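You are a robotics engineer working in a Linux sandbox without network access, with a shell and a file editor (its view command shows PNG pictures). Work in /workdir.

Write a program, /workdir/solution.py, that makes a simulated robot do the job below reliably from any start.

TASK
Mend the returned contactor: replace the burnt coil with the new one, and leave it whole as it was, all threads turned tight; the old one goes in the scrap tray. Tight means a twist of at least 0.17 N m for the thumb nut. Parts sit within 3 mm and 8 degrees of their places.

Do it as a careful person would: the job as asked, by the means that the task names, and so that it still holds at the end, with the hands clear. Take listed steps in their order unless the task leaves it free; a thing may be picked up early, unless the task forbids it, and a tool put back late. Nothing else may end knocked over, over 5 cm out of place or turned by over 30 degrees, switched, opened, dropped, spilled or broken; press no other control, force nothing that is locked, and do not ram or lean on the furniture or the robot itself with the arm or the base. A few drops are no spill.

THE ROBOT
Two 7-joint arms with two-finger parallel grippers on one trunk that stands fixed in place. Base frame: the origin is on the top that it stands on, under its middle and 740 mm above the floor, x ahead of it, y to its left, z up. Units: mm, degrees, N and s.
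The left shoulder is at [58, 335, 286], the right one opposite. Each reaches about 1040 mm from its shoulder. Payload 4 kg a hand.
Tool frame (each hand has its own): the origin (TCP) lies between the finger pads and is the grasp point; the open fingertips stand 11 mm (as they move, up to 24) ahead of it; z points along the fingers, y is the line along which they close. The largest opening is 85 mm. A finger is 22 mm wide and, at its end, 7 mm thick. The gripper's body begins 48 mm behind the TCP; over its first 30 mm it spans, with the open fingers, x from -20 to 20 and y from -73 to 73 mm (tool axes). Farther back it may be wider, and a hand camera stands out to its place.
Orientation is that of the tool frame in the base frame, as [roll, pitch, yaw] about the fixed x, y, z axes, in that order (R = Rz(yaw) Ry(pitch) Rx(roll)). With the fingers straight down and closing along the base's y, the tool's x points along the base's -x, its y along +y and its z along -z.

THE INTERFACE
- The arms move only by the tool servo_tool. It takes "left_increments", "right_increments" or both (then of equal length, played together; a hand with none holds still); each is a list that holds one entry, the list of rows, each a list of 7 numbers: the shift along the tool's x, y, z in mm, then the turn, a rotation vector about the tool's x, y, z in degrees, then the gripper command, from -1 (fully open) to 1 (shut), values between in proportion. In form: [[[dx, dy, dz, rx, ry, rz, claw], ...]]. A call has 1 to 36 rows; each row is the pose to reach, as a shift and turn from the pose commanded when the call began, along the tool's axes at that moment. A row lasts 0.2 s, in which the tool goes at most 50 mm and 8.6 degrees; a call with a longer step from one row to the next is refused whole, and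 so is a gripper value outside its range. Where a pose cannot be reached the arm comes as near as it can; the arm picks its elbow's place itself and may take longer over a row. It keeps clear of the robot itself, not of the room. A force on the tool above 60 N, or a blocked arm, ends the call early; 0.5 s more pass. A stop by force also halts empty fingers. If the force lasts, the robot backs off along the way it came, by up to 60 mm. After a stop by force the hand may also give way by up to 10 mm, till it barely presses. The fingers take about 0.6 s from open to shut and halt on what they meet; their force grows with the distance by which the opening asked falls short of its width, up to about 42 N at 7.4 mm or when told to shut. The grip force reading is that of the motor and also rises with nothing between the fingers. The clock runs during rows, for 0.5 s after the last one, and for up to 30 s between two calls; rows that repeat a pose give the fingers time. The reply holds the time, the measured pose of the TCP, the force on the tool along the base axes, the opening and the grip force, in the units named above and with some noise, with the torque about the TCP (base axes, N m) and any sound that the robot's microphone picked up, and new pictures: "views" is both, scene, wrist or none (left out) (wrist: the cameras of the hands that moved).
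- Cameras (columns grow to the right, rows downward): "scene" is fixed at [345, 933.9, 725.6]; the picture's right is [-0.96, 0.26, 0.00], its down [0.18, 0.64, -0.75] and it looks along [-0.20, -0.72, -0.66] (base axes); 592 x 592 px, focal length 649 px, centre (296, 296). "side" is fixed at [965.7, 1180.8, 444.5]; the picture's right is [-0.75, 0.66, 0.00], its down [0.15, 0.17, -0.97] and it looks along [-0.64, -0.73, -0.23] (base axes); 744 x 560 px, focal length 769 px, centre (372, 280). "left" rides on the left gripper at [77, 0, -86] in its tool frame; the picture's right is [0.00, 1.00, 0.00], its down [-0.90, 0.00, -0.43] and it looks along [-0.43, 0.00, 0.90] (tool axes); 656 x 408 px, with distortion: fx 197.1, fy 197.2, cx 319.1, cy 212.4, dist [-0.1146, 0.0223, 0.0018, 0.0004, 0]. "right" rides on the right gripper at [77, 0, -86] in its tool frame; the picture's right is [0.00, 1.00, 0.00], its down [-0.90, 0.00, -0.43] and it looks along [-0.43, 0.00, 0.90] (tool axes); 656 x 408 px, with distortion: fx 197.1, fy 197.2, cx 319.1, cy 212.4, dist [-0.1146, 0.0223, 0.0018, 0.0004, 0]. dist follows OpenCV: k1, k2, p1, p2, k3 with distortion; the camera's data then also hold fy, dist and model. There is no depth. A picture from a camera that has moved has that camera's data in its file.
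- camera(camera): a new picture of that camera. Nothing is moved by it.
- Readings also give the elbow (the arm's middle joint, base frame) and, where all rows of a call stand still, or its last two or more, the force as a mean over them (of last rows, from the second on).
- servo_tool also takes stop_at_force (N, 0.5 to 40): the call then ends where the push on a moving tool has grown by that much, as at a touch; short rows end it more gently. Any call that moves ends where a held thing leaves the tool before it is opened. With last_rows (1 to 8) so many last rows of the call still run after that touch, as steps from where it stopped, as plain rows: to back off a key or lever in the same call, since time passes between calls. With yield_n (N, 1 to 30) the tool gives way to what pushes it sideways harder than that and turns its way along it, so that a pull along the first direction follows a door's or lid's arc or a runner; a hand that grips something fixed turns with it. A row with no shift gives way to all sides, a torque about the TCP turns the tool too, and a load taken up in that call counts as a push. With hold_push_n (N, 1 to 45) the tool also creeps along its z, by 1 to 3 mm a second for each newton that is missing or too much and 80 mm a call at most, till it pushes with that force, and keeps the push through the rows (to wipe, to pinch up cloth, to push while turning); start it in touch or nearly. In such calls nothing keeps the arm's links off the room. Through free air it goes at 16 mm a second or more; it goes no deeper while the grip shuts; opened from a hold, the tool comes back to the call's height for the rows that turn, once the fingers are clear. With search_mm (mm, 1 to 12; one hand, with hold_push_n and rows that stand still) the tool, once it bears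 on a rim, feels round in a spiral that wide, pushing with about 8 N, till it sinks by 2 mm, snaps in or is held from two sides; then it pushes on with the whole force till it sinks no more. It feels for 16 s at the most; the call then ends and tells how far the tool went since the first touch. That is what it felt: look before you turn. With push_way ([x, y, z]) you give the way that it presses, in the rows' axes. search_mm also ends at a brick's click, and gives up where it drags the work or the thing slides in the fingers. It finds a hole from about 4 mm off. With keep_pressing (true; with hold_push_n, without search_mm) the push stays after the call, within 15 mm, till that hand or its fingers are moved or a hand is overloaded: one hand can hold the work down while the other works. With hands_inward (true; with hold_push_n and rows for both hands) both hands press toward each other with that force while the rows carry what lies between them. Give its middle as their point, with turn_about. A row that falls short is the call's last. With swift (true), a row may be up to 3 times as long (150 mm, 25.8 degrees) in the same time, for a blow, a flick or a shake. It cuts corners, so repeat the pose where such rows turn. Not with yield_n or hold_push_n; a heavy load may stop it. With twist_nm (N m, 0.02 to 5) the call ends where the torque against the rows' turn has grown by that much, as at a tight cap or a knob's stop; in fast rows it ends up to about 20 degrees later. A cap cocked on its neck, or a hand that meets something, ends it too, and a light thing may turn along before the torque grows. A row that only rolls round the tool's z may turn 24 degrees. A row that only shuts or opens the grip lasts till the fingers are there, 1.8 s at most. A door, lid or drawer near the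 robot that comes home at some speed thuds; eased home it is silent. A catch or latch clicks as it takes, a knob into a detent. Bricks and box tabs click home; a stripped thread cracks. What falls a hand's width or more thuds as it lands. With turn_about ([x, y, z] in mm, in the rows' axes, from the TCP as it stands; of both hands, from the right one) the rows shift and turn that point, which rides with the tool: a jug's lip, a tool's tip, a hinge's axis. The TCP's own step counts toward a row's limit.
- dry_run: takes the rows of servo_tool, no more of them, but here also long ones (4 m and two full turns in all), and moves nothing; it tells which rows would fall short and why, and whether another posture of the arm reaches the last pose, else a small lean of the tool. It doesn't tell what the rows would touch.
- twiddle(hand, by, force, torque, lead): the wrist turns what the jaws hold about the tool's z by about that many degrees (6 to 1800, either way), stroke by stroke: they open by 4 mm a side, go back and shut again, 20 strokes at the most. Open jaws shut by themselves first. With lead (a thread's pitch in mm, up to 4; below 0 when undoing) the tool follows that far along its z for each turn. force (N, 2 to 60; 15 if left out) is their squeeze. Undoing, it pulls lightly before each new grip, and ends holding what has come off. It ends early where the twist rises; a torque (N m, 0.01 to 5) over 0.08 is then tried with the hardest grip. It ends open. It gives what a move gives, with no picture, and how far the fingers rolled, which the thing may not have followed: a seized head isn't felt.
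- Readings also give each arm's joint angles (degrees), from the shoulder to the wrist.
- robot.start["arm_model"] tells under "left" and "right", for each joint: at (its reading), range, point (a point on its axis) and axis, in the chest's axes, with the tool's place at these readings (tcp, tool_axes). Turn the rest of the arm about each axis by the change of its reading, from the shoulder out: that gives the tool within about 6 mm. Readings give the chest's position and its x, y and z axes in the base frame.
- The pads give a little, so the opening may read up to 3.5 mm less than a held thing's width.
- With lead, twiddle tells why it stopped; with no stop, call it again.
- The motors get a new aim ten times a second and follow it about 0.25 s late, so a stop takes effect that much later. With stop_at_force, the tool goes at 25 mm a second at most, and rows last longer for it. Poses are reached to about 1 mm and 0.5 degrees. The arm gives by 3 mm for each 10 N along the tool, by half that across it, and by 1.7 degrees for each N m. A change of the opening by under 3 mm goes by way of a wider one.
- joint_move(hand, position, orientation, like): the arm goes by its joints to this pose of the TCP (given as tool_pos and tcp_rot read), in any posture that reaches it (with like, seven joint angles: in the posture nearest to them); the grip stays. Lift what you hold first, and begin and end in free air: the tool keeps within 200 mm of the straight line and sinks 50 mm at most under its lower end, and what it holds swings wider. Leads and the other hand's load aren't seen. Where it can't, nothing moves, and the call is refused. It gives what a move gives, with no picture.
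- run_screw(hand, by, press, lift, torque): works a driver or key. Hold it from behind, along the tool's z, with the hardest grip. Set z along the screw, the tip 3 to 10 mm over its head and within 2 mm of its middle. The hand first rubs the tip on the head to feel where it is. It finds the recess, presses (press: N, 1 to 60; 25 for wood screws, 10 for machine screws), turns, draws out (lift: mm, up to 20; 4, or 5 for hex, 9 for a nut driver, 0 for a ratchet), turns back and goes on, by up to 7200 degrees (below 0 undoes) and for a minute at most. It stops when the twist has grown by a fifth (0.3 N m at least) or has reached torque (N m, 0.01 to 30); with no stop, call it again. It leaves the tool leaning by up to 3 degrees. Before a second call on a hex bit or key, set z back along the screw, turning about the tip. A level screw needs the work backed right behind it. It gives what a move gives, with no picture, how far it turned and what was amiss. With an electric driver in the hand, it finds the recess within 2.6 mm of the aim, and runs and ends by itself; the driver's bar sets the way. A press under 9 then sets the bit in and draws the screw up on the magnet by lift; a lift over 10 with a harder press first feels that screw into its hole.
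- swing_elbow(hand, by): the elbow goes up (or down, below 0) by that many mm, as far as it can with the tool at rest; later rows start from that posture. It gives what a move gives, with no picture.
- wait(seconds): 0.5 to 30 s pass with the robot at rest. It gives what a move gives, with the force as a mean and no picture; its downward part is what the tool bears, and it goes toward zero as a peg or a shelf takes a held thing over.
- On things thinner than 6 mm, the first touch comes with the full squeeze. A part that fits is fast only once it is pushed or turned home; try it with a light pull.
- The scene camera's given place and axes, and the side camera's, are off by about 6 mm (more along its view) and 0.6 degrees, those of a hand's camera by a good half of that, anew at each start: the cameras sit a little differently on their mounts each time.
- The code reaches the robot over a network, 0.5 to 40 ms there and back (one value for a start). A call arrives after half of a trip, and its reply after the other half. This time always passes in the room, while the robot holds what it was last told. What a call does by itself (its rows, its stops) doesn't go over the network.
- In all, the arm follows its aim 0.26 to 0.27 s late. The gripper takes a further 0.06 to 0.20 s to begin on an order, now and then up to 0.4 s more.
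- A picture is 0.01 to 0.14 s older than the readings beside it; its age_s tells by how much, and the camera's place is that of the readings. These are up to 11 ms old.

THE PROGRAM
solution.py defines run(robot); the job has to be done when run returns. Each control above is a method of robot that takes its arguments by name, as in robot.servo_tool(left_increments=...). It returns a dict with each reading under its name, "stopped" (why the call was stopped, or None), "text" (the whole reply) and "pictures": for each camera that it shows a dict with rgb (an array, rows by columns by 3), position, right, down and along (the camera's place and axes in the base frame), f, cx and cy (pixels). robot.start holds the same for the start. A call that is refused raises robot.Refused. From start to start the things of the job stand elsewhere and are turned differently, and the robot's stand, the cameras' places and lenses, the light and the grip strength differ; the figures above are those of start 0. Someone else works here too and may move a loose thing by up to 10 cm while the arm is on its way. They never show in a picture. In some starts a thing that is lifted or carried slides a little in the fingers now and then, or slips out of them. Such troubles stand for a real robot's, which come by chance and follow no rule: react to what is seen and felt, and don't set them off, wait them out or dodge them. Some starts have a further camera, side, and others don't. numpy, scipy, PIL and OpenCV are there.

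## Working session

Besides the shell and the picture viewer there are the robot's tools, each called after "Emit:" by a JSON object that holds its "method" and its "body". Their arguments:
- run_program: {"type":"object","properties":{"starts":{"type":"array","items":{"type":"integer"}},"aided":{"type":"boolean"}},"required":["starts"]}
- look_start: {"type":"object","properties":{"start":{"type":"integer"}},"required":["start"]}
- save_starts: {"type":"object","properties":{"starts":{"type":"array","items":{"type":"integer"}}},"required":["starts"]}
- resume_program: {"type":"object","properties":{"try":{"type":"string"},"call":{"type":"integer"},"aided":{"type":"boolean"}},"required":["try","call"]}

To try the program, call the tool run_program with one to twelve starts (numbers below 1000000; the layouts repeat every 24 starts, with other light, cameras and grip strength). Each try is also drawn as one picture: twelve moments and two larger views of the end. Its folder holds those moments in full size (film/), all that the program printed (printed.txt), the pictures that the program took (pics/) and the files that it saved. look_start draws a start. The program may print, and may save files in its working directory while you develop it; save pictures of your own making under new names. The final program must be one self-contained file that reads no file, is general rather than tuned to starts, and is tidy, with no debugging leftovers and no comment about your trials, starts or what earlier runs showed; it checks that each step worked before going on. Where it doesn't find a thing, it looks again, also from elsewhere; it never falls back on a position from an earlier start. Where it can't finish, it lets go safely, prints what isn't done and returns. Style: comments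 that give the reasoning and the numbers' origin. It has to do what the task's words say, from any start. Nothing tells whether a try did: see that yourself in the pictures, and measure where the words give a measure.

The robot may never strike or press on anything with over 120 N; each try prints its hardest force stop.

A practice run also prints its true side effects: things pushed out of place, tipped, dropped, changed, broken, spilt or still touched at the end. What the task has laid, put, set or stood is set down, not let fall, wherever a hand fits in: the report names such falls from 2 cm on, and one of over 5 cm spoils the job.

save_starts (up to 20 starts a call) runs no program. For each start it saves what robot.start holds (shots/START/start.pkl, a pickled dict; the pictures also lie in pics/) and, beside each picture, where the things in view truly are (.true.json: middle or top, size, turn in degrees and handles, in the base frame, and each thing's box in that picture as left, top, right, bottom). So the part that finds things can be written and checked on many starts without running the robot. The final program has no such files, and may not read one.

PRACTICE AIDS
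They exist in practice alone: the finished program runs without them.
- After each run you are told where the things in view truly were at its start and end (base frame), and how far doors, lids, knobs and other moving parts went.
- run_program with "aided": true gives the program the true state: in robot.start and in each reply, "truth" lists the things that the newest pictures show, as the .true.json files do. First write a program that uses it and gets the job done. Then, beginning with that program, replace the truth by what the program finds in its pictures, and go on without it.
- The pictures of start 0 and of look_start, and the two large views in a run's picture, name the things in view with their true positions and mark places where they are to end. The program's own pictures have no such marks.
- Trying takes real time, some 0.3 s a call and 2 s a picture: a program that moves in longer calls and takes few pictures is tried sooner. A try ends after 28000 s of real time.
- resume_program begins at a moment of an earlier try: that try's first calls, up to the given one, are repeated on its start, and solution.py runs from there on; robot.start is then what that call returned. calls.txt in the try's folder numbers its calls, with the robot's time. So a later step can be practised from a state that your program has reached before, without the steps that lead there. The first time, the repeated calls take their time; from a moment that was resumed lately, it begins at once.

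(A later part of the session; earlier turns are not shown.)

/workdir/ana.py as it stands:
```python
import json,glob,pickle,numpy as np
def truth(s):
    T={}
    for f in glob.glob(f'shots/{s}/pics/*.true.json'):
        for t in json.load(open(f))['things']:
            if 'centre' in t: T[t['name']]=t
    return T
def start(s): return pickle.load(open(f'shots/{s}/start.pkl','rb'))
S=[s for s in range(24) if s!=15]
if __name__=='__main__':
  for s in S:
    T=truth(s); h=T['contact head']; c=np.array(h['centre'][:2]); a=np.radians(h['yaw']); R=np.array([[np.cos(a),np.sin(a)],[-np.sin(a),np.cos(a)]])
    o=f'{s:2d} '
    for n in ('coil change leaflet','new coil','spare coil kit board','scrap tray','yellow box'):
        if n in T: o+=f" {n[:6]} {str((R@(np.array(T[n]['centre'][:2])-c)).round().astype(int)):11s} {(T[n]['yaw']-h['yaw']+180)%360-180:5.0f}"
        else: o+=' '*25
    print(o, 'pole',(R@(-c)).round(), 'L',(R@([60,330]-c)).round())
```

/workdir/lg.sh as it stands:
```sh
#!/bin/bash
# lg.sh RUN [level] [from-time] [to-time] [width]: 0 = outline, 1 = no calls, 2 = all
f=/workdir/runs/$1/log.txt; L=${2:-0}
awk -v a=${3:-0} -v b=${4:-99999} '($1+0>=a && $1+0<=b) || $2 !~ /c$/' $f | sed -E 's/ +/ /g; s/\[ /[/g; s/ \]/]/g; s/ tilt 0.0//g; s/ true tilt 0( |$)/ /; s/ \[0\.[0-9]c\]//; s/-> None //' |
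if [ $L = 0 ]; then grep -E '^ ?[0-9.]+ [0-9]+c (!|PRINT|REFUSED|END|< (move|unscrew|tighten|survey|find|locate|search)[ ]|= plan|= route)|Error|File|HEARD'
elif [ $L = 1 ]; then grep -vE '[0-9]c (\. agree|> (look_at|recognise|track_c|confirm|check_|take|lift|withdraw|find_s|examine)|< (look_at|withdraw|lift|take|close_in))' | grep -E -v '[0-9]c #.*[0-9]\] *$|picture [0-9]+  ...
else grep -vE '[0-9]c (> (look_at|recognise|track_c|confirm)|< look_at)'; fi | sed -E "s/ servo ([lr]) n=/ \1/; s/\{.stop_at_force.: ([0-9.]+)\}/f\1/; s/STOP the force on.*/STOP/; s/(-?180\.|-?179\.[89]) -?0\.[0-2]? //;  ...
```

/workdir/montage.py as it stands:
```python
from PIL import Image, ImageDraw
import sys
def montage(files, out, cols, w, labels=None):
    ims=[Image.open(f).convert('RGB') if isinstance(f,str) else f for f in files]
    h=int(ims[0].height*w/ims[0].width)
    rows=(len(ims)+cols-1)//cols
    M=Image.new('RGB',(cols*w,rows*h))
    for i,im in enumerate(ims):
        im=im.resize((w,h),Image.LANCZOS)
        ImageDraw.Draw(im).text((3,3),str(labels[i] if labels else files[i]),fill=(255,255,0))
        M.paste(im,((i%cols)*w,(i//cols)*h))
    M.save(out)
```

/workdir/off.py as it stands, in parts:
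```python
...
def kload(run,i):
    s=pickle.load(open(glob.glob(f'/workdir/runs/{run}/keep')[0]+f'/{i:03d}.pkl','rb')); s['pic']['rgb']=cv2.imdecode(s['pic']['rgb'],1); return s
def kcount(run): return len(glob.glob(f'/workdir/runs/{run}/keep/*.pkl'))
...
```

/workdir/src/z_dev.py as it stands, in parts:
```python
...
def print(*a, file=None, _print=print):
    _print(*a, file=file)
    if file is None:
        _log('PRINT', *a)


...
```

```bash
cd /workdir && for s in 5 8 18; do echo == $s; grep -n -B4 -A2 SHORT runs/021_start$s/log.txt | sed -E 's/ +/ /g' | cut -c1-230 | head -24; done
```

```text
== 5
33- 23.9 9c > look_at([ 57.7 -174.7 62. ], 270, 3, [left])
34- 35.8 9c #13 servo l n=18 [-325.6 -123.9 38. 0. 0. 3.4] -> [ 58.3 -173.9 332.9] [-179.9 0.1 59.9] F [-0.1 -0.7 -0.6] T -0.02 w 85.2 0.0 q [ 18 67 87 -144] el26 
35- 35.8 9c #14 picture 10 left
36- 40.5 9c #15 servo r n=20 [-81. -29.4 -10. 0. -0. 123.1] -> [ 350. -574.4 378.9] [180. -0.1 -39.9] F [0. 0.1 0.2] T -0.01 w 85.2 0.0 q [12 84 88 2] el6 
37: 44.1 9c #16 servo l n=20 [-60.8 34.7 0. 0. -0. 120. ] -> [ 57.4 -229.3 332. ] [-179.8 0. -32.6] F [-0.3 -0.6 -0.1] T -0.01 w 85.2 0.0 q [ -3 52 93 -58] el11 SHORT 
38- 44.1 9c ! look_at Mishap the left arm fell short of a pose
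39- 44.1 9c ! survey Mishap the left arm fell short of a pose
--
107- 126.8 39c #40 servo l n=12 [-0. 0. 0. -0. 0. 60.] -> [ 58.7 -174.3 166.7] [179.9 0.1 -30.2] F [-0.3 0.4 0.5] T -0.01 w 85.2 0.0 q [-29 86 62 -76] el85 
108- 126.8 39c #41 picture 21 left
109- 129.8 39c #42 servo l n=12 [-34.8 -60.8 0. 0. 0. 60. ] -> [ 58.9 -105.1 166.6] [179.8 -0.1 -90.1] F [ 0.8 -1.4 0. ] T 0.0 w 85.2 0.0 q [-47 100 58 -26] el130 
110- 129.8 39c #43 picture 22 left
111: 131.8 39c #44 swing l n=0 {'by': 300} -> [ 59.1 -105. 166.6] [179.8 -0.1 -90.1] F [0.2 0. 0. ] T 0.02 w 85.2 0.0 q [-13 101 53 -7] el33 SHORT 
112- 136.4 39c #45 servo l n=20 [ 69.7 0.8 -0.3 0. -0.3 119.9] -> [ 59. -175. 166.9] [180. 0.1 149.9] F [-0.1 -0.1 -0.2] T -0.02 w 85.2 0.0 q [-42 86 65 96] el119 
113- 136.4 39c #46 picture 23 left
--
121- 136.4 42c < survey -> None housing: c=[ 59.8 -175.2 62. ] yaw 89.9 tilt 0.0 | err [-0.2 -0.2 -0. ] dyaw -0.1 true tilt 0 [32.8c]
122- 136.4 42c > find(new coil)
123- 136.4 42c > examine(new coil, [ 209.3 -444.2 15.6], list10)
124- 136.4 42c > look_at([ 209.3 -444.2 15.6], 75, 3)
125: 140.8 42c #47 swing l n=0 {'by': 300} -> [ 58.9 -174.9 167.1] [180. 0.1 149.9] F [-0.4 0.2 0.5] T -0.05 w 85.2 0.0 q [-10 86 60 114] el32 SHORT 
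126- 146.1 42c #48 servo l n=23 [-219.1 -104.7 76.9 -0.1 0.1 -120.1] -> [ 196.5 -374.4 90.6] [-179.9 0.2 -90. ] F [-0.7 0.3 -0.4] T -0.01 w 85.2 0.0 q [18 17 90 14] el11 
127- 146.1 42c #49 picture 24 left
--
== 8
36- 40.2 9c #15 picture 10 right
37- 45.9 9c #16 servo r n=24 [ 99.6 -34.5 0. 0. 0. -149.2] -> [232.3 175.9 332.2] [179.7 0. 89.4] F [-0.4 0.5 -0.1] T 0.02 w 85.0 0.0 q [-14 59 90 13] el32 
38- 50.2 9c #17 servo r n=19 [ -1.4 -90.7 -0. 0. -0. -120.8] -> [140.4 175.2 332.2] [-180. -0.1 -150.1] F [-0.3 0.3 0.6] T -0.01 w 85.0 0.0 q [-42 64 90 113] el93 
39- 50.2 9c #18 picture 11 right
40: 52.0 9c #19 swing r n=0 {'by': 300} -> [140.4 175.2 332.1] [-180. -0.1 -150.1] F [0.6 0.5 0.4] T -0.01 w 85.0 0.1 q [-14 64 88 124] el31 SHORT 
41- 54.2 9c #20 servo r n=8 [ 87.6 -108.9 0.3 0. -0.1 -30.1] -> [119.5 35.8 331. ] [-179.9 0.2 -119.8] F [-0.2 -0.1 -0.3] T 0.01 w 85.0 0.1 q [-22 92 79 155] el27 
42- 54.2 9c #21 picture 12 right
--
65- 69.9 17c #24 servo r n=20 [ 0. 0. 0. -0. -0. 120.] -> [141.4 176. 166.6] [-179.9 0.1 120.3] F [-0.1 0. -0.6] T 0.03 w 85.0 0.1 q [12 85 61 46] el24 
66- 69.9 17c #25 picture 14 right
67- 74.6 17c #26 servo r n=20 [ 0. 0. 0. -0. 0. 120.] -> [141.9 174.9 167.1] [-179.9 -0.2 -0.1] F [ 0. 0. -0.4] T 0.0 w 85.0 0.0 q [ 43 86 66 -58] el110 
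68- 74.6 17c #27 picture 15 right
69: 76.0 17c #28 swing r n=0 {'by': 300} -> [142.2 175.1 167.4] [-179.9 -0.2 0. ] F [-0.8 -0.1 -0.1] T 0.0 w 85.0 0.1 q [ 27 86 62 -66] el62 SHORT 
70- 78.2 17c #29 servo r n=8 [-12.4 68.8 0.2 -0.2 -0.2 30. ] -> [129.2 107.1 166.5] [-179.9 0.2 -29.8] F [-0.3 -0.3 0.2] T -0.01 w 85.0 0.1 q [ 35 101 56 -92] el79 
71- 78.2 17c #30 picture 16 right
--
154- 206.1 23c < unscrew -> None thumb nut: c=[140.3 139.8 138.8] yaw -90.1 tilt 0.1 | err [ 0.3 -0.2 9.8] dyaw 7.9 true tilt 2 [0.8c]
155- 206.1 23c > move(thumb nut, aside)
156- 206.1 24c = plan(thumb nut, aside, Grasp(right at [-0.6 -1. 26.4] y=[ 0.9 -0.5 0. ] z=[ 0. 0. -1.] w=24.7 o=45)) -> Step(Grasp(right at [-0.6 -1. 26.4] y=[ 0.9 -0.5 0. ] z=[ 0. 0. -1.] w=24.7 o=45) -> [240.2 234.6 0.1] yaw -9
157- 206.1 24c > set_down(thumb nut, Step(Grasp(right at [-0.6 -1. 26.4] y=[ 0.9 -0.5 0. ] z=[ 0. 0. -1.] w=24.7 o=45) -> [240.2 234.6 0.1] yaw -90.4 tilt 0.0 last=True), False)
158: 208.7 24c #63 swing r n=0 {'by': 300} -> [139.5 140.5 156.8] [180. 0.1 -30.1] F [-0.2 -0.7 -0.4] T 0.02 w 23.4 41.6 q [ 6 94 55 -107] el8 SHORT 
159- 211.9 24c #64 servo r n=13 [ 39. -131.9 75.3 -0. 0.1 0.3] -> [238.9 235.1 81.3] [180. 0.1 -30.1] F [ 0. 0.5 -0.2] T 0.01 w 23.4 42.7 q [ 6 71 59 -98] el14 
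160- 211.9 24c #65 picture 22 right
--
== 18
36- 41.0 9c #15 servo l n=20 [ -76.8 26.6 -10. 0. 0. -122.3] -> [350.9 573.8 379.9] [-179.9 0. 40. ] F [0.9 0. 0.1] T 0.01 w 85.0 0.0 q [19 84 88 3] el12 
37- 46.9 9c #16 servo r n=26 [ -63.3 -25.9 0. 0. 0. -148.2] -> [ 0.1 243.5 332.3] [-179.9 0.2 88.3] F [0.6 1.4 0.3] T 0.01 w 85.1 0.1 q [-17 45 96 -13] el38 
38- 47.9 9c #17 servo r n=2 [ 2. 2.2 0. -0. -0. -1.8] -> [ 2.8 244.2 332.5] [-180. 0.2 90.1] F [-0.2 0.8 -0.6] T 0.01 w 85.1 0.0 q [-18 45 96 -11] el38 
39- 47.9 9c #18 picture 11 right
40: 49.8 9c #19 servo r n=20 [ 0. 0. 0. -0. 0. -120.] -> [ 2.6 245. 332.3] [179.9 0.1 122.4] F [-1. 0. -0.9] T 0.0 w 85.1 0.0 q [-24 45 96 19] el50 SHORT 
41: 51.1 9c #20 swing r n=0 {'by': 300} -> [ 2.4 244.9 332.4] [179.9 0.1 122.3] F [-0.2 0.2 -0.6] T -0.04 w 85.1 0.1 q [-8 45 96 24] el22 SHORT 
42- 51.1 9c ! look_at Mishap the right arm fell short of a pose
43- 51.1 9c ! survey Mishap the right arm fell short of a pose
--
105- 115.4 39c board: c=[ 57.2 -142. 4. ] yaw 115.5 tilt 0.0 | err [ 0.2 -1. -0. ] dyaw -0.5 true tilt 0
106- 115.4 39c new coil: c=[ 84. -94.5 15.6] yaw 60.0 tilt 0.0 | err [-3. -3.5 -8.4] dyaw -4.0 true tilt 0
107- 115.4 39c < find_surroundings -> None [13.2c]
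108- 115.4 39c > look_at([ 9.2 175. 92. ], 75, 4, [right])
109: 130.7 39c #42 swing r n=0 {'by': 300} -> [ 1.6 244.4 331.1] [ 179.8 -0.2 -150.1] F [ 0.1 -0.7 0. ] T 0.01 w 85.1 0.1 q [-13 46 95 110] el31 SHORT 
110- 133.9 39c #43 servo r n=13 [ 27.4 -64.5 164. 0.2 -0.2 -0.1] -> [ 8.1 175.8 166.8] [-179.8 -0.1 -150.1] F [-0.1 -0.5 0.4] T 0.0 w 85.1 0.0 q [-14 85 61 106] el44 
111- 133.9 39c #44 picture 21 right
--
125- 145.4 41c < survey -> None housing: c=[ 9.9 175.1 62. ] yaw 90.3 tilt 0.0 | err [-0.1 0.1 -0. ] dyaw 0.3 true tilt 0 [32.4c]
126- 145.4 41c > find(new coil)
127- 145.4 41c > examine(new coil, [ 84. -94.5 15.6], list10)
128- 145.4 41c > look_at([ 84. -94.5 15.6], 75, 3)
129: 149.4 41c #51 swing r n=0 {'by': 300} -> [ 10.5 174.6 166.7] [-179.9 0. -59.9] F [-0.4 0.1 -0.3] T -0.03 w 85.1 0.2 q [ 14 87 60 -148] el33 SHORT 
130- 155.4 41c #52 servo r n=27 [269.7 71.5 76. -0.1 0. 0.1] -> [ 83.8 -94.6 92.2] [-179.9 -0.1 -59.9] F [-0.6 0.2 0.5] T 0.03 w 85.1 0.0 q [ 15 142 23 -133] el18 
131- 155.4 41c #53 picture 25 right
```

```bash
cd /workdir && ls runs/021_start0; sed -n 19,21p runs/021_start0/calls.txt | cut -c1-600; python3 - <<'E'
from off import *
for run in ('021_start0','021_start8','021_start5','021_start18'):
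    s=kload(run,kcount(run)-1)
    print(run,{k:v for k,v in s['reply'].items() if 'reach' in k or 'elbow' in k or 'joint' in k or 'swing' in k})
    print(list(s['reply']))
E
```

```text
calls.txt
film
film.png
keep
log.txt
pics
printed.txt
solution.py
19 53.1 s servo_tool
20 54.7 s swing_elbow
21 56.8 s wait
021_start0 {'left_joint angles': [-144.9, 14.5, -58.0, 85.2, 12.3, 87.1, 97.0], 'left_elbow': [-27.3, 378.7, 695.5], 'right_joint angles': [79.6, 27.9, -8.5, 65.5, 4.3, 86.9, -117.0], 'right_elbow': [102.4, -138.4, 661.6], "left joints allow a turn about the tool's z of": [120.0, -230.0], "right joints allow a turn about the tool's z of": [70.0, -330.0], 'right hand out of reach, approached as far as the arm can': 'row 1', 'left hand out of reach, approached as far as the arm can': 'row 1'}
['stopped', 't', 'left_tool_pos', 'left_tcp_rot', 'left_ft_force', 'left_ft_torque', 'left_grip_width', 'left_grip_force', 'left_joint angles', 'left_elbow', 'right_tool_pos', 'right_tcp_rot', 'right_ft_force', 'right_ft_torque', 'right_grip_width', 'right_grip_force', 'right_joint angles', 'right_elbow', 'chest position', 'chest axes', 'arm_model', "left joints allow a turn about the tool's z of", 'taken', "right joints allow a turn about the tool's z of", 'right hand out of reach, approached as far as the arm can', 'left_mean force', 'right_mean force', 'left hand out of reach, approached as far as the arm can']
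021_start8 {'left_joint angles': [-56.8, 9.0, 4.2, 83.1, -0.7, 88.0, 1.1], 'left_elbow': [91.1, 389.7, 699.5], 'right_joint angles': [94.4, 42.4, 23.0, 80.4, -17.6, 60.5, -146.9], 'right_elbow': [44.0, -40.9, 594.0], "left joints allow a turn about the tool's z of": [180.0, -180.0], "right joints allow a turn about the tool's z of": [40.0, -150.0], 'right hand out of reach, approached as far as the arm can': 'row 1'}
['stopped', 't', 'left_tool_pos', 'left_tcp_rot', 'left_ft_force', 'left_ft_torque', 'left_grip_width', 'left_grip_force', 'left_joint angles', 'left_elbow', 'right_tool_pos', 'right_tcp_rot', 'right_ft_force', 'right_ft_torque', 'right_grip_width', 'right_grip_force', 'right_joint angles', 'right_elbow', 'chest position', 'chest axes', 'arm_model', "left joints allow a turn about the tool's z of", 'taken', "right joints allow a turn about the tool's z of", 'right hand out of reach, approached as far as the arm can', 'left_mean force', 'right_mean force', 'stopped in row 6 (right hand)']
021_start5 {'left_joint angles': [88.0, 40.5, -3.2, 81.6, 2.4, 57.9, 153.7], 'left_elbow': [76.8, 57.5, 606.8], 'right_joint angles': [-67.5, 9.8, 40.2, 84.0, -6.4, 88.5, 7.6], 'right_elbow': [81.3, -404.1, 699.6], "left joints allow a turn about the tool's z of": [60.0, -40.0], "right joints allow a turn about the tool's z of": [200.0, -170.0], 'left hand out of reach, approached as far as the arm can': 'row 1'}
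['stopped', 't', 'left_tool_pos', 'left_tcp_rot', 'left_ft_force', 'left_ft_torque', 'left_grip_width', 'left_grip_force', 'left_joint angles', 'left_elbow', 'right_tool_pos', 'right_tcp_rot', 'right_ft_force', 'right_ft_torque', 'right_grip_width', 'right_grip_force', 'right_joint angles', 'right_elbow', 'chest position', 'chest axes', 'arm_model', "left joints allow a turn about the tool's z of", 'taken', "right joints allow a turn about the tool's z of", 'left hand out of reach, approached as far as the arm can', 'left_mean force', 'right_mean force', 'stopped in row 10 (left hand)']
021_start18 {'left_joint angles': [-29.6, 8.8, 13.0, 83.6, -2.1, 87.7, 2.5], 'left_elbow': [112.6, 367.1, 698.1], 'right_joint angles': [97.7, 40.1, 3.3, 91.5, -2.6, 48.3, -3.0], 'right_elbow': [30.0, -58.3, 608.7], "left joints allow a turn about the tool's z of": [180.0, -180.0], "right joints allow a turn about the tool's z of": [70.0, -230.0], 'right hand out of reach, approached as far as the arm can': 'row 1'}
['stopped', 't', 'left_tool_pos', 'left_tcp_rot', 'left_ft_force', 'left_ft_torque', 'left_grip_width', 'left_grip_force', 'left_joint angles', 'left_elbow', 'right_tool_pos', 'right_tcp_rot', 'right_ft_force', 'right_ft_torque', 'right_grip_width', 'right_grip_force', 'right_joint angles', 'right_elbow', 'chest position', 'chest axes', 'arm_model', "left joints allow a turn about the tool's z of", 'taken', "right joints allow a turn about the tool's z of", 'right hand out of reach, approached as far as the arm can', 'left_mean force', 'right_mean force', 'stopped in row 9 (right hand)', 'stopped in row 8 (right hand)']
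```

```bash
cd /workdir && ./lg.sh 021_start8 2 225 330 200 | head -60
```

```text
 227.6 24c #75 r13 [-0. -0.3 60.1 -0.1 0. 0.1] f5 -> [141.3 209.7 129.2] [-179.7 0. -78.5] F [0.6 0. -0.2] T -0.03 w 44.9 0.0 q [18 81 60 -150] el43 
 227.6 24c #76 picture 25 right
 227.6 24c . agree contactor e=0.62 c=0.40 q=0.82 at [139.9 174.8 -0.] yaw -90.3
 227.6 24c < track_contactor housing: c=[140.1 174.6 62.] yaw -90.4 | err [0.1 -0.4 -0.] dyaw -0.4
 227.6 24c . agree thumb nut e=0.58 c=0.93 q=1.05 at [140.4 208.4 102.] yaw -90.4
 227.6 24c < confirm -> 0.18 thumb nut: c=[140.4 208.4 110.5] yaw -90.4 | err [0.4 -0.6 0.5] dyaw -0.4
 228.6 24c #77 r1 [0.6 0.4 -0.1 -0.1 -0. -0.] f5 -> [140.4 208.6 130.2] [-179.7 0. -78.4] F [0.1 -0.3 -0.5] T 0.0 w 44.9 0.0 q [18 81 60 -150] el44 
 228.6 24c < close_in thumb nut: c=[140.4 208.4 110.5] yaw -90.4 | err [0.4 -0.6 0.5] dyaw -0.4
 232.2 24c #78 r17 [0. 0. -0.5] -> [140.2 209. 130.5] [80.9] F [-0.4 2.8 0.9] T 0.0 w 23.2 24.2 q [-54 79 70 -32] el169 SHORT 
 234.3 24c #79 swing r n=0 {'by': 300} -> [140.3 209. 130.5] [80.8] F [0.2 3.3 1.3] T -0.02 w 23.2 23.8 q [-14 80 59 -9] el45 SHORT 
 234.3 24c ! unscrew Mishap the right arm fell short of a pose
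 234.3 24c PRINT Trying again: the right arm fell short of a pose.
 234.3 24c > withdraw()
 236.3 24c #80 wait r n=0 {'seconds': 1.5} -> [140.3 209. 130.5] [80.8] F [-0.5 3.4 1.4] T -0.03 w 23.2 24.0 q [-14 80 59 -9] el45 
 237.6 24c #81 r4 [0. 0. -30.] -> [140.4 207.6 130.5] [179.7 0.2 80.8] F [-0.2 0.3 0.3] T 0.01 w 34.4 0.1 q [-14 80 60 -9] el46 SHORT 
 238.4 24c #82 swing r n=0 {'by': 300} -> [140.3 207.5 130.5] [179.7 0.2 80.8] F [-0.4 -0.3 -0.6] T -0.01 w 34.4 0.1 q [-14 80 60 -9] el46 SHORT 
 238.4 24c < withdraw -> None
 238.4 24c > unscrew(thumb nut)
 238.4 24c > close_in(thumb nut, Grasp(right at [0. 0. 27.5] y=[0.2 -1. 0.] z=[0. 0. -1.] w=24.7 o=45))
 239.6 24c #83 r2 [0. 0. 0.] -> [140.4 207.5 130.5] [179.7 0.2 80.8] F [0. -0.1 0.2] T 0.0 w 44.3 0.1 q [-14 80 60 -9] el46 
 244.4 24c #84 r21 [0.7 0.2 -53.6 0.3 -0.3 144.7] -> [140.3 209. 184.5] [-180. 0.3 -63.9] F [1.6 -0.8 0.2] T 0.01 w 44.3 0.0 q [22 77 67 -134] el50 
 245.8 24c #85 r4 [-0.1 -0. -5.4 -0. -0. 14.5] -> [140.5 209.1 190.] [-78.4] F [0.2 -0.5 -1.1] T 0.0 w 44.3 0.1 q [25 76 69 -147] el57 
 245.8 24c #86 picture 26 right
 245.8 25c . agree contactor e=0.68 c=0.39 q=0.88 at [140. 174.6 -0.] yaw -90.3
 245.8 25c < track_contactor housing: c=[140. 174.4 62.] yaw -90.5 | err [0. -0.6 -0.] dyaw -0.5
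 245.8 25c . agree thumb nut e=0.62 c=0.93 q=1.08 at [140.4 208.5 102.] yaw -90.5
 245.8 25c < confirm -> 0.11 thumb nut: c=[140.4 208.5 110.5] yaw -90.5 | err [0.4 -0.5 -0.5] dyaw -149.5
 246.8 25c #87 r1 [-0. -0. -0. -0. -0. 0.1] -> [140.6 209.1 190.4] [-78.3] F [0.3 0.4 -0.9] T 0.0 w 44.3 0.1 q [25 76 69 -147] el57 
 249.9 25c #88 r13 [0.2 0. 60.3 0.1 0. 0.1] f5 -> [140.6 209. 129.2] [-78.3] F [1. 0.1 0.6] T -0.02 w 44.3 0.0 q [24 81 61 -146] el61 
 249.9 25c #89 picture 27 right
 249.9 25c . agree contactor e=0.65 c=0.39 q=0.84 at [140. 174.4 -0.] yaw -90.3
 249.9 25c < track_contactor housing: c=[140.2 174.2 62.] yaw -90.2 | err [0.2 -0.8 -0.] dyaw -0.2
 249.9 25c . agree thumb nut e=0.58 c=0.95 q=1.05 at [140.3 208.5 102.] yaw -90.2
 249.9 25c < confirm -> 0.35 thumb nut: c=[140.3 208.5 110.5] yaw -90.2 | err [0.3 -0.5 -0.5] dyaw -149.2
 249.9 25c < close_in thumb nut: c=[140.3 208.5 110.5] yaw -90.2 | err [0.3 -0.5 -0.5] dyaw -149.2
 253.7 25c #90 r17 [0. 0. -0.5] -> [140.7 208.5 130.2] [81.4] F [-0.7 -2.3 1.1] T -0.03 w 25.0 39.9 q [-56 79 70 -32] el175 SHORT 
 255.7 25c #91 swing r n=0 {'by': 300} -> [140.2 208.7 130.] [81.4] F [0.6 -1.5 0.4] T 0.01 w 25.0 40.5 q [-20 80 60 -12] el62 SHORT 
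 255.7 25c ! unscrew Mishap the right arm fell short of a pose
 255.7 25c PRINT Trying again: the right arm fell short of a pose.
 255.7 25c > withdraw()
 257.7 25c #92 wait r n=0 {'seconds': 1.5} -> [140.2 208.7 130.] [81.4] F [1.4 -1.7 -0.1] T 0.03 w 25.0 40.2 q [-20 80 60 -12] el59 
 259.0 25c #93 r4 [0. 0. -30.] -> [140.5 208.8 130.7] [81.4] F [0. 0.6 0.1] T 0.0 w 34.3 0.1 q [-20 80 60 -12] el63 SHORT 
 260.1 25c #94 swing r n=0 {'by': 300} -> [140.4 208.8 130.7] [81.4] F [0.2 -0.3 0.3] T 0.02 w 34.3 0.0 q [-10 80 59 -6] el33 SHORT 
 260.1 25c < withdraw -> None
 260.1 25c > unscrew(thumb nut)
 260.1 25c > close_in(thumb nut, Grasp(right at [0. 0. 27.5] y=[0.2 -1. 0.] z=[0. 0. -1.] w=24.7 o=45))
 261.3 25c #95 r2 [0. 0. 0.] -> [140.4 208.8 130.7] [81.4] F [-0.7 -0.1 -1.] T 0.05 w 44.5 0.1 q [-10 80 59 -6] el33 
 266.1 25c #96 r21 [-0.3 -0.2 -53.4 -0. 0.1 145.1] -> [139.7 208.7 182.7] [179.7 0.2 -63.7] F [0.9 0. -0.1] T -0.05 w 44.5 0.1 q [28 77 68 -131] el63 
 267.5 25c #97 r4 [0. 0. -5.3 0. 0. 14.5] -> [139.9 210. 189.1] [-78.3] F [-0.9 -0.1 -0.4] T -0.02 w 44.5 0.0 q [31 76 70 -144] el75 
 267.5 25c #98 picture 28 right
 267.5 25c . agree contactor e=0.71 c=0.40 q=0.91 at [139.6 175.9 -0.] yaw -90.4
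 267.5 25c < track_contactor housing: c=[139.6 175.7 62.] yaw -90.6 | err [-0.4 0.7 -0.] dyaw -0.6
 267.5 25c . agree thumb nut e=0.60 c=0.94 q=1.07 at [140. 210.2 102.] yaw -90.6
 267.5 25c < confirm -> 0.47 thumb nut: c=[140. 210.2 110.5] yaw -90.6 | err [-0. 1.2 -0.5] dyaw 50.4
 268.5 25c #99 r1 [-1.7 -0.1 -0. 0. -0. 0.4] -> [140.7 210.7 188.9] [-78.3] F [-0.5 0.4 0.] T 0.0 w 44.5 0.0 q [31 76 70 -144] el71 
 271.5 25c #100 r12 [0.2 0.2 59.8 0.1 0.1 0.1] f5 -> [140.2 209.9 128.4] [179.7 0.1 -78.8] F [-0.1 -0.1 -0.5] T 0.02 w 44.5 0.1 q [30 81 62 -143] el79 
 271.5 25c #101 picture 29 right
 271.5 25c . agree contactor e=0.66 c=0.38 q=0.85 at [139.8 175.3 -0.] yaw -90.3
 271.5 26c < track_contactor housing: c=[139.9 175.1 62.] yaw -90.4 | err [-0.1 0.1 -0.] dyaw -0.4
 271.5 26c . agree thumb nut e=0.57 c=0.95 q=1.04 at [140.2 210. 102.] yaw -90.3
```

```bash
cd /workdir && ./lg.sh 021_start3 0 0 1500 210 | cut -c1-250 | head -70
```

```text
 65.5 19c < survey housing: c=[364.1 377.8 62.] yaw -134.9 | err [0.1 -0.2 0.] dyaw 0.1 [18.0c]
 82.9 20c < find new coil: c=[525.9 709.8 19.5] yaw -150.3 tilt 11.0 | err [-0.2 -1. -0.6] dyaw 0.7 true tilt 11 [1.7c]
 184.3 21c < unscrew thumb nut: c=[340.6 354.3 139.5] yaw -135.2 tilt 0.1 | err [0.6 0.3 0.5] dyaw 108.8
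 184.3 21c = plan(thumb nut, aside, Grasp(left at [-0.1 -0.1 27.4] y=[0.5 -0.9 0.] z=[0. 0. -1.] w=24.7 o=45)) -> Step(Grasp(left at [-0.1 -0.1 27.4] y=[0.5 -0.9 0.] z=[0. 0. -1.] w=24.7 o=45) -> [434.9 307.2 0
 192.5 21c ! set_down Mishap a part slipped out of the fingers
 192.5 21c ! move Mishap a part slipped out of the fingers
 192.5 21c PRINT Trying again: a part slipped out of the fingers.
 236.0 23c < search thumb nut: c=[432.7 302.6 8.6] yaw 0.0 | err [-0.3 -0.4 -0.4] dyaw -98.0 [1.8c]
 236.0 23c < locate thumb nut: c=[432.7 302.6 8.6] yaw 0.0 | err [-0.3 -0.4 -0.4] dyaw -98.0 [1.8c]
 236.0 23c < move thumb nut: c=[432.7 302.6 8.6] yaw 0.0 | err [-0.3 -0.4 -0.4] dyaw -98.0 [1.8c]
 328.3 24c < unscrew thumb nut: c=[387.6 402.3 139.4] yaw -134.7 tilt 0.1 | err [-0.4 -0.7 -0.6] dyaw 113.3
 328.3 24c = plan(thumb nut, aside, Grasp(left at [0.8 0.7 28.] y=[0.7 -0.7 0.] z=[0. 0. -1.] w=24.7 o=45)) -> Step(Grasp(left at [0.8 0.7 28.] y=[0.7 -0.7 0.] z=[0. 0. -1.] w=24.7 o=45) -> [393.2 265.1 0.1] ya
 341.1 24c < move thumb nut: c=[394.9 264.7 8.6] yaw -165.0 | err [-0.1 -0.3 -0.4] dyaw 113.0
 341.1 24c = plan(head, aside, None) -> Step(Grasp(left at [0. 0. 36.] y=[0. -1. 0.] z=[0. 0. -1.] w=56.2 o=78) -> [492.3 477.2 0.] yaw -135.0 last=True) head: c=[364.4 377.6 79.1] yaw -134.7 | err [1.4 -0.4 0.
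 369.2 25c < move head: c=[491.7 476.6 23.1] yaw -134.9 | err [-0.3 -0.4 0.1] dyaw 0.1 [1.0c]
 369.2 25c = plan(armature, aside, None) -> Step(Grasp(left at [0. 0. 40.] y=[0. -1. 0.] z=[0. 0. -1.] w=45.6 o=68) -> [321.2 222. 0.] yaw -165.2 last=True) armature: c=[363.5 377.6 70.1] yaw -134.7 | err [0.5 
 394.8 26c < move armature: c=[321.6 221.5 21.1] yaw -164.9 | err [-0.4 -0.5 0.1] dyaw 0.1
 399.8 27c = route([-146.9 -156.6 380.] yaw 140.0 tilt 180.0) [1.1c]
 399.8 28c = route([-231.2 -85.9 380.] yaw 140.0 tilt 180.0) [1.1c]
 399.8 29c = route([-297.1 -200.1 380.] yaw 160.0 tilt 180.0) [1.2c]
 399.8 30c = route([-193.8 -237.8 380.] yaw 160.0 tilt 180.0) -> 2 legs [1.2c]
 399.8 31c = route([-193.8 -237.8 380.] yaw 160.0 tilt 180.0) -> 2 legs [1.1c]
 424.4 32c < find scrap tray: c=[123.8 139.8 15.] yaw 56.4 | err [-1.2 -0.2 -0.] dyaw -179.6 [6.1c]
 424.4 32c = plan(burnt coil, tray, None) -> Step(Grasp(left at [0. -1.5 33.] y=[0. -1. 0.] z=[0. 0. -1.] w=45.0 o=67) -> [121. 140.1 9.4] yaw 177.0 tilt 12.0 last=True) burnt coil: c=[362.6 378.2 40.5] yaw -13
 443.5 32c ! lift Mishap a part slipped out of the fingers
 443.5 32c ! move Mishap a part slipped out of the fingers
 443.5 32c PRINT Trying again: a part slipped out of the fingers.
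 474.7 34c < search burnt coil: c=[363.6 379. 39.7] yaw 45.4 tilt 179.1 | err [-0.4 0. -3.3] dyaw -179.6 [2.2c]
 474.7 34c < locate burnt coil: c=[363.6 379. 39.7] yaw 45.4 tilt 179.1 | err [-0.4 0. -3.3] dyaw -179.6 [2.2c]
 474.7 35c = plan(burnt coil, tray, None) -> Step(Grasp(left at [-0.1 -1.5 9.8] y=[-0. -1. -0.] z=[0. 0. 1.] w=45.0 o=67) -> [126.4 136.5 39.7] yaw -3.0 tilt 168.0 last=True) burnt coil: c=[363.6 379. 39.7] yaw
 504.1 35c < move burnt coil: c=[127.9 135. 19.5] yaw -2.9 tilt 180.0 | err [-0.1 0. -2.5] dyaw 179.1 [3.0c]
 504.1 35c = plan(new coil, seat, None) -> Step(Grasp(left at [0. -1.5 33.] y=[0. 1. 0.] z=[0. 0. -1.] w=45.0 o=67) -> [364.5 377.4 25.] yaw -134.5 last=True) new coil: c=[525.9 709.8 19.5] yaw -150.3 tilt 11.0
 545.5 36c < move new coil: c=[362.9 379. 40.5] yaw -134.7 | err [0.9 0. -0.5] dyaw 0.3 [1.0c]
 545.5 36c = plan(armature, seat, None) -> Step(Grasp(left at [0. 0. 40.] y=[0. -1. 0.] z=[0. 0. -1.] w=45.6 o=68) -> [363.9 378. 49.] yaw -134.7 last=True) armature: c=[321.6 221.5 21.1] yaw -164.9 | err [-0.4
 586.8 37c < move armature: c=[362.9 377.2 70.1] yaw -135.0 | err [-0.1 -0.8 0.1] dyaw -0.0 [1.1c]
 586.8 37c = plan(head, seat, None) -> Step(Grasp(left at [0. 0. 36.] y=[0. 1. 0.] z=[0. 0. -1.] w=56.2 o=78) -> [362.9 377.2 56.] yaw -135.0 last=True) head: c=[491.7 476.6 23.1] yaw -134.9 | err [-0.3 -0.4 0.
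 603.4 37c ! lift Mishap a part slipped out of the fingers
 603.4 37c ! move Mishap a part slipped out of the fingers
 603.4 37c PRINT Trying again: a part slipped out of the fingers.
 629.5 42c < search head: c=[460.5 507.1 28.1] yaw 45.6 tilt 90.0 | err [-0.5 0.1 0.1] dyaw -179.4 true tilt 90 [4.8c]
 629.5 42c < locate head: c=[460.5 507.1 28.1] yaw 45.6 tilt 90.0 | err [-0.5 0.1 0.1] dyaw -179.4 true tilt 90 [4.8c]
 629.5 44c = plan(head, seat, None) -> Step(Grasp(left at [0. -20.1 23.] y=[-0. -0. -1.] z=[-0. 1. 0.] w=46.2 o=68) -> [507.5 459.7 28.1] yaw 45.0 tilt 90.0 last=False) head: c=[460.5 507.1 28.1] yaw 45.6 tilt 
 656.9 46c = plan(head, seat, None) -> Step(Grasp(left at [0. -20.1 23.] y=[0. 0. 1.] z=[-0. 1. 0.] w=46.2 o=68) -> [507.5 459.7 28.1] yaw 45.0 tilt 90.0 last=False) head: c=[492.8 476.2 28.1] yaw 45.2 tilt 90.
 681.7 47c = plan(head, seat, None) -> Step(Grasp(left at [0. -20.1 23.] y=[0. 0. 1.] z=[-0. 1. 0.] w=46.2 o=68) -> [507.5 459.7 28.1] yaw 45.0 tilt 90.0 last=False) head: c=[492. 476.2 28.1] yaw 45.0 tilt 90.0
 702.6 49c = plan(head, seat, None) -> Step(Grasp(left at [0. -20.1 23.] y=[0. 0. 1.] z=[-0. 1. 0.] w=46.2 o=68) -> [507.5 459.7 28.1] yaw 45.0 tilt 90.0 last=False) head: c=[490.7 475.8 28.1] yaw 45.5 tilt 90.
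 722.7 51c = plan(head, seat, None) -> Step(Grasp(left at [-0. -20.1 23.] y=[0. 0. 1.] z=[0. 1. 0.] w=46.2 o=68) -> [507.5 459.7 28.1] yaw 45.0 tilt 90.0 last=False) head: c=[492.1 476.1 28.1] yaw 44.9 tilt 90.
 743.4 53c = plan(head, seat, None) -> Step(Grasp(left at [-0. -20.1 23.] y=[0. 0. 1.] z=[0. 1. 0.] w=46.2 o=68) -> [507.5 459.7 28.1] yaw 45.0 tilt 90.0 last=False) head: c=[491.3 475.5 28.1] yaw 45.4 tilt 90.
 763.8 54c = plan(head, seat, None) -> Step(Grasp(left at [0. -20.1 23.] y=[0. 0. 1.] z=[-0. 1. 0.] w=46.2 o=68) -> [507.5 459.7 28.1] yaw 45.0 tilt 90.0 last=False) head: c=[491.6 476.2 28.1] yaw 45.5 tilt 90.
 783.4 56c = plan(head, seat, None) -> Step(Grasp(left at [0. -20.1 23.] y=[0. 0. 1.] z=[-0. 1. 0.] w=46.2 o=68) -> [507.5 459.7 28.1] yaw 45.0 tilt 90.0 last=False) head: c=[491.1 475.9 28.1] yaw 44.7 tilt 90.
 804.5 57c ! move Mishap the head could not be brought to its place
 804.5 57c PRINT Trying again: the head could not be brought to its place.
 806.6 58c = plan(head, seat, None) -> Step(Grasp(left at [0. -20.1 23.] y=[0. 0. 1.] z=[-0. 1. 0.] w=46.2 o=68) -> [507.5 459.7 28.1] yaw 45.0 tilt 90.0 last=False) head: c=[491.6 475.6 28.1] yaw 45.3 tilt 90.
 827.0 60c = plan(head, seat, None) -> Step(Grasp(left at [-0. -20.1 23.] y=[0. 0. 1.] z=[0. 1. 0.] w=46.2 o=68) -> [507.5 459.7 28.1] yaw 45.0 tilt 90.0 last=False) head: c=[491.3 475.3 28.1] yaw 45.0 tilt 90.
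 846.6 62c = plan(head, seat, None) -> Step(Grasp(left at [-0. -20.1 23.] y=[0. 0. 1.] z=[0. 1. 0.] w=46.2 o=68) -> [507.5 459.7 28.1] yaw 45.0 tilt 90.0 last=False) head: c=[490.9 476.1 28.1] yaw 45.0 tilt 90.
 866.7 63c = plan(head, seat, None) -> Step(Grasp(left at [0. -20.1 23.] y=[0. 0. 1.] z=[-0. 1. 0.] w=46.2 o=68) -> [507.5 459.7 28.1] yaw 45.0 tilt 90.0 last=False) head: c=[491.2 476.6 28.1] yaw 45.1 tilt 90.
 887.3 65c = plan(head, seat, None) -> Step(Grasp(left at [-0. -20.1 23.] y=[0. 0. 1.] z=[0. 1. 0.] w=46.2 o=68) -> [507.5 459.7 28.1] yaw 45.0 tilt 90.0 last=False) head: c=[491.4 475.5 28.1] yaw 45.1 tilt 90.
 907.6 67c = plan(head, seat, None) -> Step(Grasp(left at [-0. -20.1 23.] y=[-0. -0. -1.] z=[0. 1. 0.] w=46.2 o=68) -> [507.5 459.7 28.1] yaw 45.0 tilt 90.0 last=False) head: c=[491.4 475. 28.1] yaw 45.0 tilt 9
 933.2 69c = plan(head, seat, None) -> Step(Grasp(left at [0. -20.1 23.] y=[0. 0. 1.] z=[-0. 1. 0.] w=46.2 o=68) -> [507.5 459.7 28.1] yaw 45.0 tilt 90.0 last=False) head: c=[491.1 476.1 28.1] yaw 45.1 tilt 90.
 958.6 71c = plan(head, seat, None) -> Step(Grasp(left at [-0. -20.1 23.] y=[0. 0. 1.] z=[0. 1. 0.] w=46.2 o=68) -> [507.5 459.7 28.1] yaw 45.0 tilt 90.0 last=False) head: c=[490.8 475.4 28.1] yaw 45.5 tilt 90.
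 980.4 71c ! move Mishap the head could not be brought to its place
 980.4 71c PRINT Trying again: the head could not be brought to its place.
 982.5 72c = plan(head, seat, None) -> Step(Grasp(left at [0. -20.1 23.] y=[0. 0. 1.] z=[-0. 1. 0.] w=46.2 o=68) -> [507.5 459.7 28.1] yaw 45.0 tilt 90.0 last=False) head: c=[492.6 476.8 28.1] yaw 45.5 tilt 90.
 992.9 73c ! lift Mishap a part slipped out of the fingers
 992.9 73c ! move Mishap a part slipped out of the fingers
 992.9 73c PRINT Trying again: a part slipped out of the fingers.
1024.5 75c < search head: c=[499.3 444.9 28.1] yaw 43.4 tilt 90.0 | err [0.3 -0.1 0.1] dyaw -179.6 true tilt 90 [2.3c]
1024.5 75c < locate head: c=[499.3 444.9 28.1] yaw 43.4 tilt 90.0 | err [0.3 -0.1 0.1] dyaw -179.6 true tilt 90 [2.3c]
1024.5 76c = plan(head, seat, None) -> Step(Grasp(left at [-0. -20.1 23.] y=[0. 0. 1.] z=[0. 1. 0.] w=46.2 o=68) -> [507.5 459.7 28.1] yaw 45.0 tilt 90.0 last=False) head: c=[499.3 444.9 28.1] yaw 43.4 tilt 90.
1050.0 78c = plan(head, seat, None) -> Step(Grasp(left at [-0. -20.1 23.] y=[0. 0. 1.] z=[0. 1. 0.] w=46.2 o=68) -> [507.5 459.7 28.1] yaw 45.0 tilt 90.0 last=False) head: c=[490.4 475.4 28.1] yaw 45.2 tilt 90.
1070.8 80c = plan(head, seat, None) -> Step(Grasp(left at [0. -20.1 23.] y=[0. 0. 1.] z=[-0. 1. 0.] w=46.2 o=68) -> [507.5 459.7 28.1] yaw 45.0 tilt 90.0 last=False) head: c=[492.2 476.2 28.1] yaw 45.6 tilt 90.
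```

```bash
cd /workdir && ./lg.sh 021_start18 1 440 490 200 | head -30
```

```text
 441.7 48c #142 r8 [-0. -0. -23.] -> [8.5 176.3 115.6] [90.9] F [-0.5 0. -1.3] T 0.0 w 56.1 39.8 q [5 89 53 -1] el9 
 443.5 48c #143 r6 [-0.2 0.1 -50.8 -0. 0. 0.1] -> [9.5 176.6 165.4] [90.9] F [-0.1 -0.2 -2.] T 0.03 w 56.1 39.8 q [5 86 60 -2] el4 
 443.5 48c > set_down(head, Step(Grasp(right at [0. 0. 36.] y=[0. -1. 0.] z=[0. 0. -1.] w=56.2 o=78) -> [130.9 56.3 0.] yaw 60.7 last=True), False)
 449.4 48c #144 r26 [-121.1 120.4 75.5 -0. 0.1 30.] -> [132.8 56.3 90.] [60.5] F [-0.3 -0.3 -1.6] T 0.02 w 56.1 39.2 q [12 115 37 -9] el23 
 449.4 48c < check_hold head: c=[132.7 55.9 78.] yaw 60.4 tilt 0.1 | err [0.7 -0.1 0.] dyaw 0.4 true tilt 1 hold [-0.4 0.1 35.1] [-0.1 0.1 -0.1]
 450.4 48c #146 r1 [0. -0.1 -0. 0.1 0.1 -0.1] -> [132.8 56.2 89.5] [60.5] F [0.5 -0.8 -1.3] T 0.0 w 56.1 39.8 q [12 115 37 -9] el23 
 453.1 48c #147 r11 [-0.2 -0.5 50. 0. -0. -0.1] f4 -> [131.5 57.1 41.3] [60.9] F [0. -0.2 -1.4] T 0.03 w 56.1 39.8 q [9 117 28 -7] el24 
 455.2 48c #148 r12 [-0.2 -0. 11.4] f3 -> [131. 56.9 35.2] [-179.7 0. 60.9] F [-0.1 -0.2 -1.4] T 0.01 w 56.1 39.9 q [9 117 28 -7] el20 STOP stopped in row 8 (right hand): the force on the to 
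 456.5 48c #149 r2 [0. 0. 0.] -> [130.8 56.6 35.2] [-179.9 -0.4 60.9] F [-0.8 -0.4 0.1] T 0.0 w 78.4 0.0 q [9 117 27 -7] el24 
 458.1 48c #150 r5 [0. -0. -60.] -> [130.3 56.9 95.] [-179.9 -0.4 60.9] F [0. 0. 0.] T 0.03 w 78.4 0.1 q [11 115 37 -10] el21 
 458.1 48c < confirm -> 1.30 head: c=[129.9 55.7 23.1] yaw 60.8 | err [-0.1 -0.3 0.1] dyaw 0.8
 458.1 48c < set_down head: c=[129.9 55.7 23.1] yaw 60.8 | err [-0.1 -0.3 0.1] dyaw 0.8
 458.1 48c < move head: c=[129.9 55.7 23.1] yaw 60.8 | err [-0.1 -0.3 0.1] dyaw 0.8 [1.5c]
 458.1 48c > move(armature, aside)
 458.1 48c = plan(armature, aside, None) -> Step(Grasp(right at [0. 0. 40.] y=[0. -1. 0.] z=[0. 0. -1.] w=45.6 o=68) -> [-131.7 -64.2 0.] yaw 89.7 last=True) armature: c=[9.5 175.9 70.1] yaw 90.5 | er
 458.1 48c > close_in(armature, Grasp(right at [0. 0. 40.] y=[0. -1. 0.] z=[0. 0. -1.] w=45.6 o=68))
 459.6 48c #152 r2 [0. 0. 0.] -> [130.7 57.3 95.4] [-179.9 -0.4 60.9] F [-0.3 0. -0.6] T -0.02 w 67.0 0.0 q [11 114 37 -10] el21 
 463.0 48c #153 r14 [45.1 -164.4 -53.1 -0.2 -0.2 -29.6] -> [8.6 176.4 148.8] [90.5] F [-0.4 0. -0.5] T 0.02 w 67.0 0.0 q [4 88 57 -3] el5 
 463.0 49c < track_contactor housing: c=[9.5 175.1 62.] yaw 90.5 | err [-0.5 0.1 -0.] dyaw 0.5
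 463.0 49c < confirm -> 0.15 armature: c=[9.4 175. 70.1] yaw 90.7 | err [-0.6 -0. 0.1] dyaw 0.7
 464.0 49c #155 r1 [-1. -0.1 0. -0. 0. -0.1] -> [8.7 176. 149.3] [90.5] F [0.3 0.2 0.4] T 0.04 w 67.0 0.1 q [4 88 57 -3] el6 
 467.1 49c #156 r13 [-0.4 0.2 60.1 0. -0.1 -0.] f5 -> [9.4 174.6 89.2] [90.5] F [-0.2 0.4 -0.1] T -0.03 w 67.0 0.0 q [3 92 48 -3] el3 
 467.1 49c < track_contactor housing: c=[9.6 175.6 62.] yaw 90.2 | err [-0.4 0.6 -0.] dyaw 0.2
 467.1 49c < confirm -> 0.25 armature: c=[9.8 175.8 70.1] yaw 90.4 | err [-0.2 0.8 0.1] dyaw 0.4
 468.2 49c #158 r2 [1. 0.4 0.1 0. -0.1 0.2] f5 -> [9.4 174.6 89.4] [90.5] F [-0.1 -0.2 0.1] T 0.01 w 67.0 0.1 q [3 92 48 -3] el3 
 469.6 49c #159 r2 [0. 0. 0.] -> [9.2 174.7 88.5] [90.5] F [-0.3 0.2 -0.2] T -0.01 w 46.1 39.3 q [3 92 48 -3] el4 
 471.3 49c #160 r6 [0. 0. -17.] -> [9.9 175.8 106.5] [90.5] F [0. -0.1 -1.9] T -0.01 w 46.1 40.1 q [3 90 51 -3] el5 
 473.3 49c #161 r7 [0. 0. -63.9] -> [9.2 175.4 170.2] [180. 0.4 90.4] F [-1. -0.1 -0.5] T -0.01 w 46.1 40.2 q [4 85 61 -3] el3 
 473.3 49c > set_down(armature, Step(Grasp(right at [0. 0. 40.] y=[0. -1. 0.] z=[0. 0. -1.] w=45.6 o=68) -> [-131.7 -64.2 0.] yaw 89.7 last=True), False)
 473.3 50c = route([-131.7 -65.5 95.4] yaw 89.7 tilt 180.0) -> None
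```

```bash
cd /workdir && grep -B3 -E '! (lift|set_down|insert) Mishap a part' runs/021_start3/log.txt | sed -E 's/ +/ /g' | cut -c1-260; grep -E 'search (head|thumb|burnt)|< search' runs/021_start3/log.txt | sed -E 's/ +/ /g' | cut -c1-200
```

```text
 188.9 21c < check_hold -> None thumb nut: c=[436.6 307.5 63.1] yaw -134.7 tilt 0.0 | err [-0.4 0.5 0.1] dyaw 108.3 true tilt 0 hold [ 0.2 -0.2 28. ] [-0. -0. 0.] [0.0c]
 189.7 21c #62 servo l n=1 [ 0. 0.2 -0. 0. 0. 0. ] -> [435.7 308.1 82.2] [ 180. 0. -104.7] F [-0.1 0.1 0.2] T 0.01 w 24.6 32.8 q [-32 117 37 74] el95 
 192.5 21c #63 servo l n=10 [ 0.2 0.2 49.3 0. 0. 0.1] {'stop_at_force': 4} -> [437.1 307.9 40.5] [-179.5 0. -104.8] F [ 1.6 -0.5 6.2] T -0.02 w 14.6 5.4 q [-26 119 30 70] el89 STOP stopped in row 10 (left hand): the force on the to 
 192.5 21c ! set_down Mishap a part slipped out of the fingers
--
 439.3 32c > lift(left)
 441.5 32c #169 servo l n=8 [ 0. -0. -23. 0. 0. 0.] -> [363.1 377.6 81.4] [-179.9 0.1 -134.9] F [-0.1 0.5 -1. ] T -0.01 w 44.6 32.7 q [-11 130 27 134] el30 
 443.5 32c #170 servo l n=9 [ 0.1 0.1 -81.9 -0. 0. -0. ] -> [362. 378. 139.3] [-179.9 0.1 -134.9] F [0.4 0.4 0.8] T -0.01 w 32.8 0.0 q [-12 126 39 139] el23 STOP stopped in row 8 (left hand): the held thing left 
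 443.5 32c ! lift Mishap a part slipped out of the fingers
--
 601.6 37c < take -> None head: c=[491.5 476.8 23.1] yaw -135.0 tilt 0.0 | err [ 0.5 -0.2 0.1] dyaw 0.0 true tilt 0 [0.0c]
 601.6 37c > lift(left)
 603.4 37c #258 servo l n=6 [ -0.1 0.1 -55. 0. 0. 0. ] -> [491. 476.7 90.4] [-179.9 -0.3 45.2] F [-0.5 -0.7 -0.2] T -0.01 w 43.9 0.0 q [ 48 104 52 8] el139 
 603.4 37c ! lift Mishap a part slipped out of the fingers
--
 991.2 73c < take -> None head: c=[492.7 476.8 28.1] yaw 45.4 tilt 90.0 | err [ 0.7 -0.2 0.1] dyaw -179.6 true tilt 90 [0.0c]
 991.2 73c > lift(left)
 992.9 73c #542 servo l n=6 [ -0.1 0. -55. 0. 0. 0. ] -> [493.4 477.9 104.3] [-179.7 -0.1 -134.4] F [-0.4 -0.1 0. ] T 0.01 w 34.1 0.1 q [-25 100 47 136] el77 
 992.9 73c ! lift Mishap a part slipped out of the fingers
--
1223.6 93c < take -> None head: c=[492.1 475. 28.1] yaw 44.6 tilt 90.0 | err [0.1 0. 0.1] dyaw 179.6 true tilt 90 [0.0c]
1223.6 93c > lift(left)
1225.7 93c #711 servo l n=6 [ 0. 0. -55. 0. 0. 0.] -> [493.4 474.5 103.9] [ 180. -0.1 -135.3] F [-0.3 -0.6 -0.3] T 0.0 w 34.0 0.0 q [-24 100 47 137] el77 STOP stopped in row 6 (left hand): the held thing left 
1225.7 93c ! lift Mishap a part slipped out of the fingers
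 236.0 23c < search -> None thumb nut: c=[432.7 302.6 8.6] yaw 0.0 tilt 0.0 | err [-0.3 -0.4 -0.4] dyaw -98.0 true tilt 0 [1.8c]
 474.7 34c < search -> None burnt coil: c=[363.6 379. 39.7] yaw 45.4 tilt 179.1 | err [-0.4 0. -3.3] dyaw -179.6 true tilt 0 [2.2c]
 629.5 42c < search -> None head: c=[460.5 507.1 28.1] yaw 45.6 tilt 90.0 | err [-0.5 0.1 0.1] dyaw -179.4 true tilt 90 [4.8c]
1024.5 75c < search -> None head: c=[499.3 444.9 28.1] yaw 43.4 tilt 90.0 | err [ 0.3 -0.1 0.1] dyaw -179.6 true tilt 90 [2.3c]
1257.0 95c < search -> None head: c=[501.7 462.5 28.1] yaw 44.4 tilt 90.0 | err [-0.3 -0.5 0.1] dyaw -179.6 true tilt 90 [2.0c]
```

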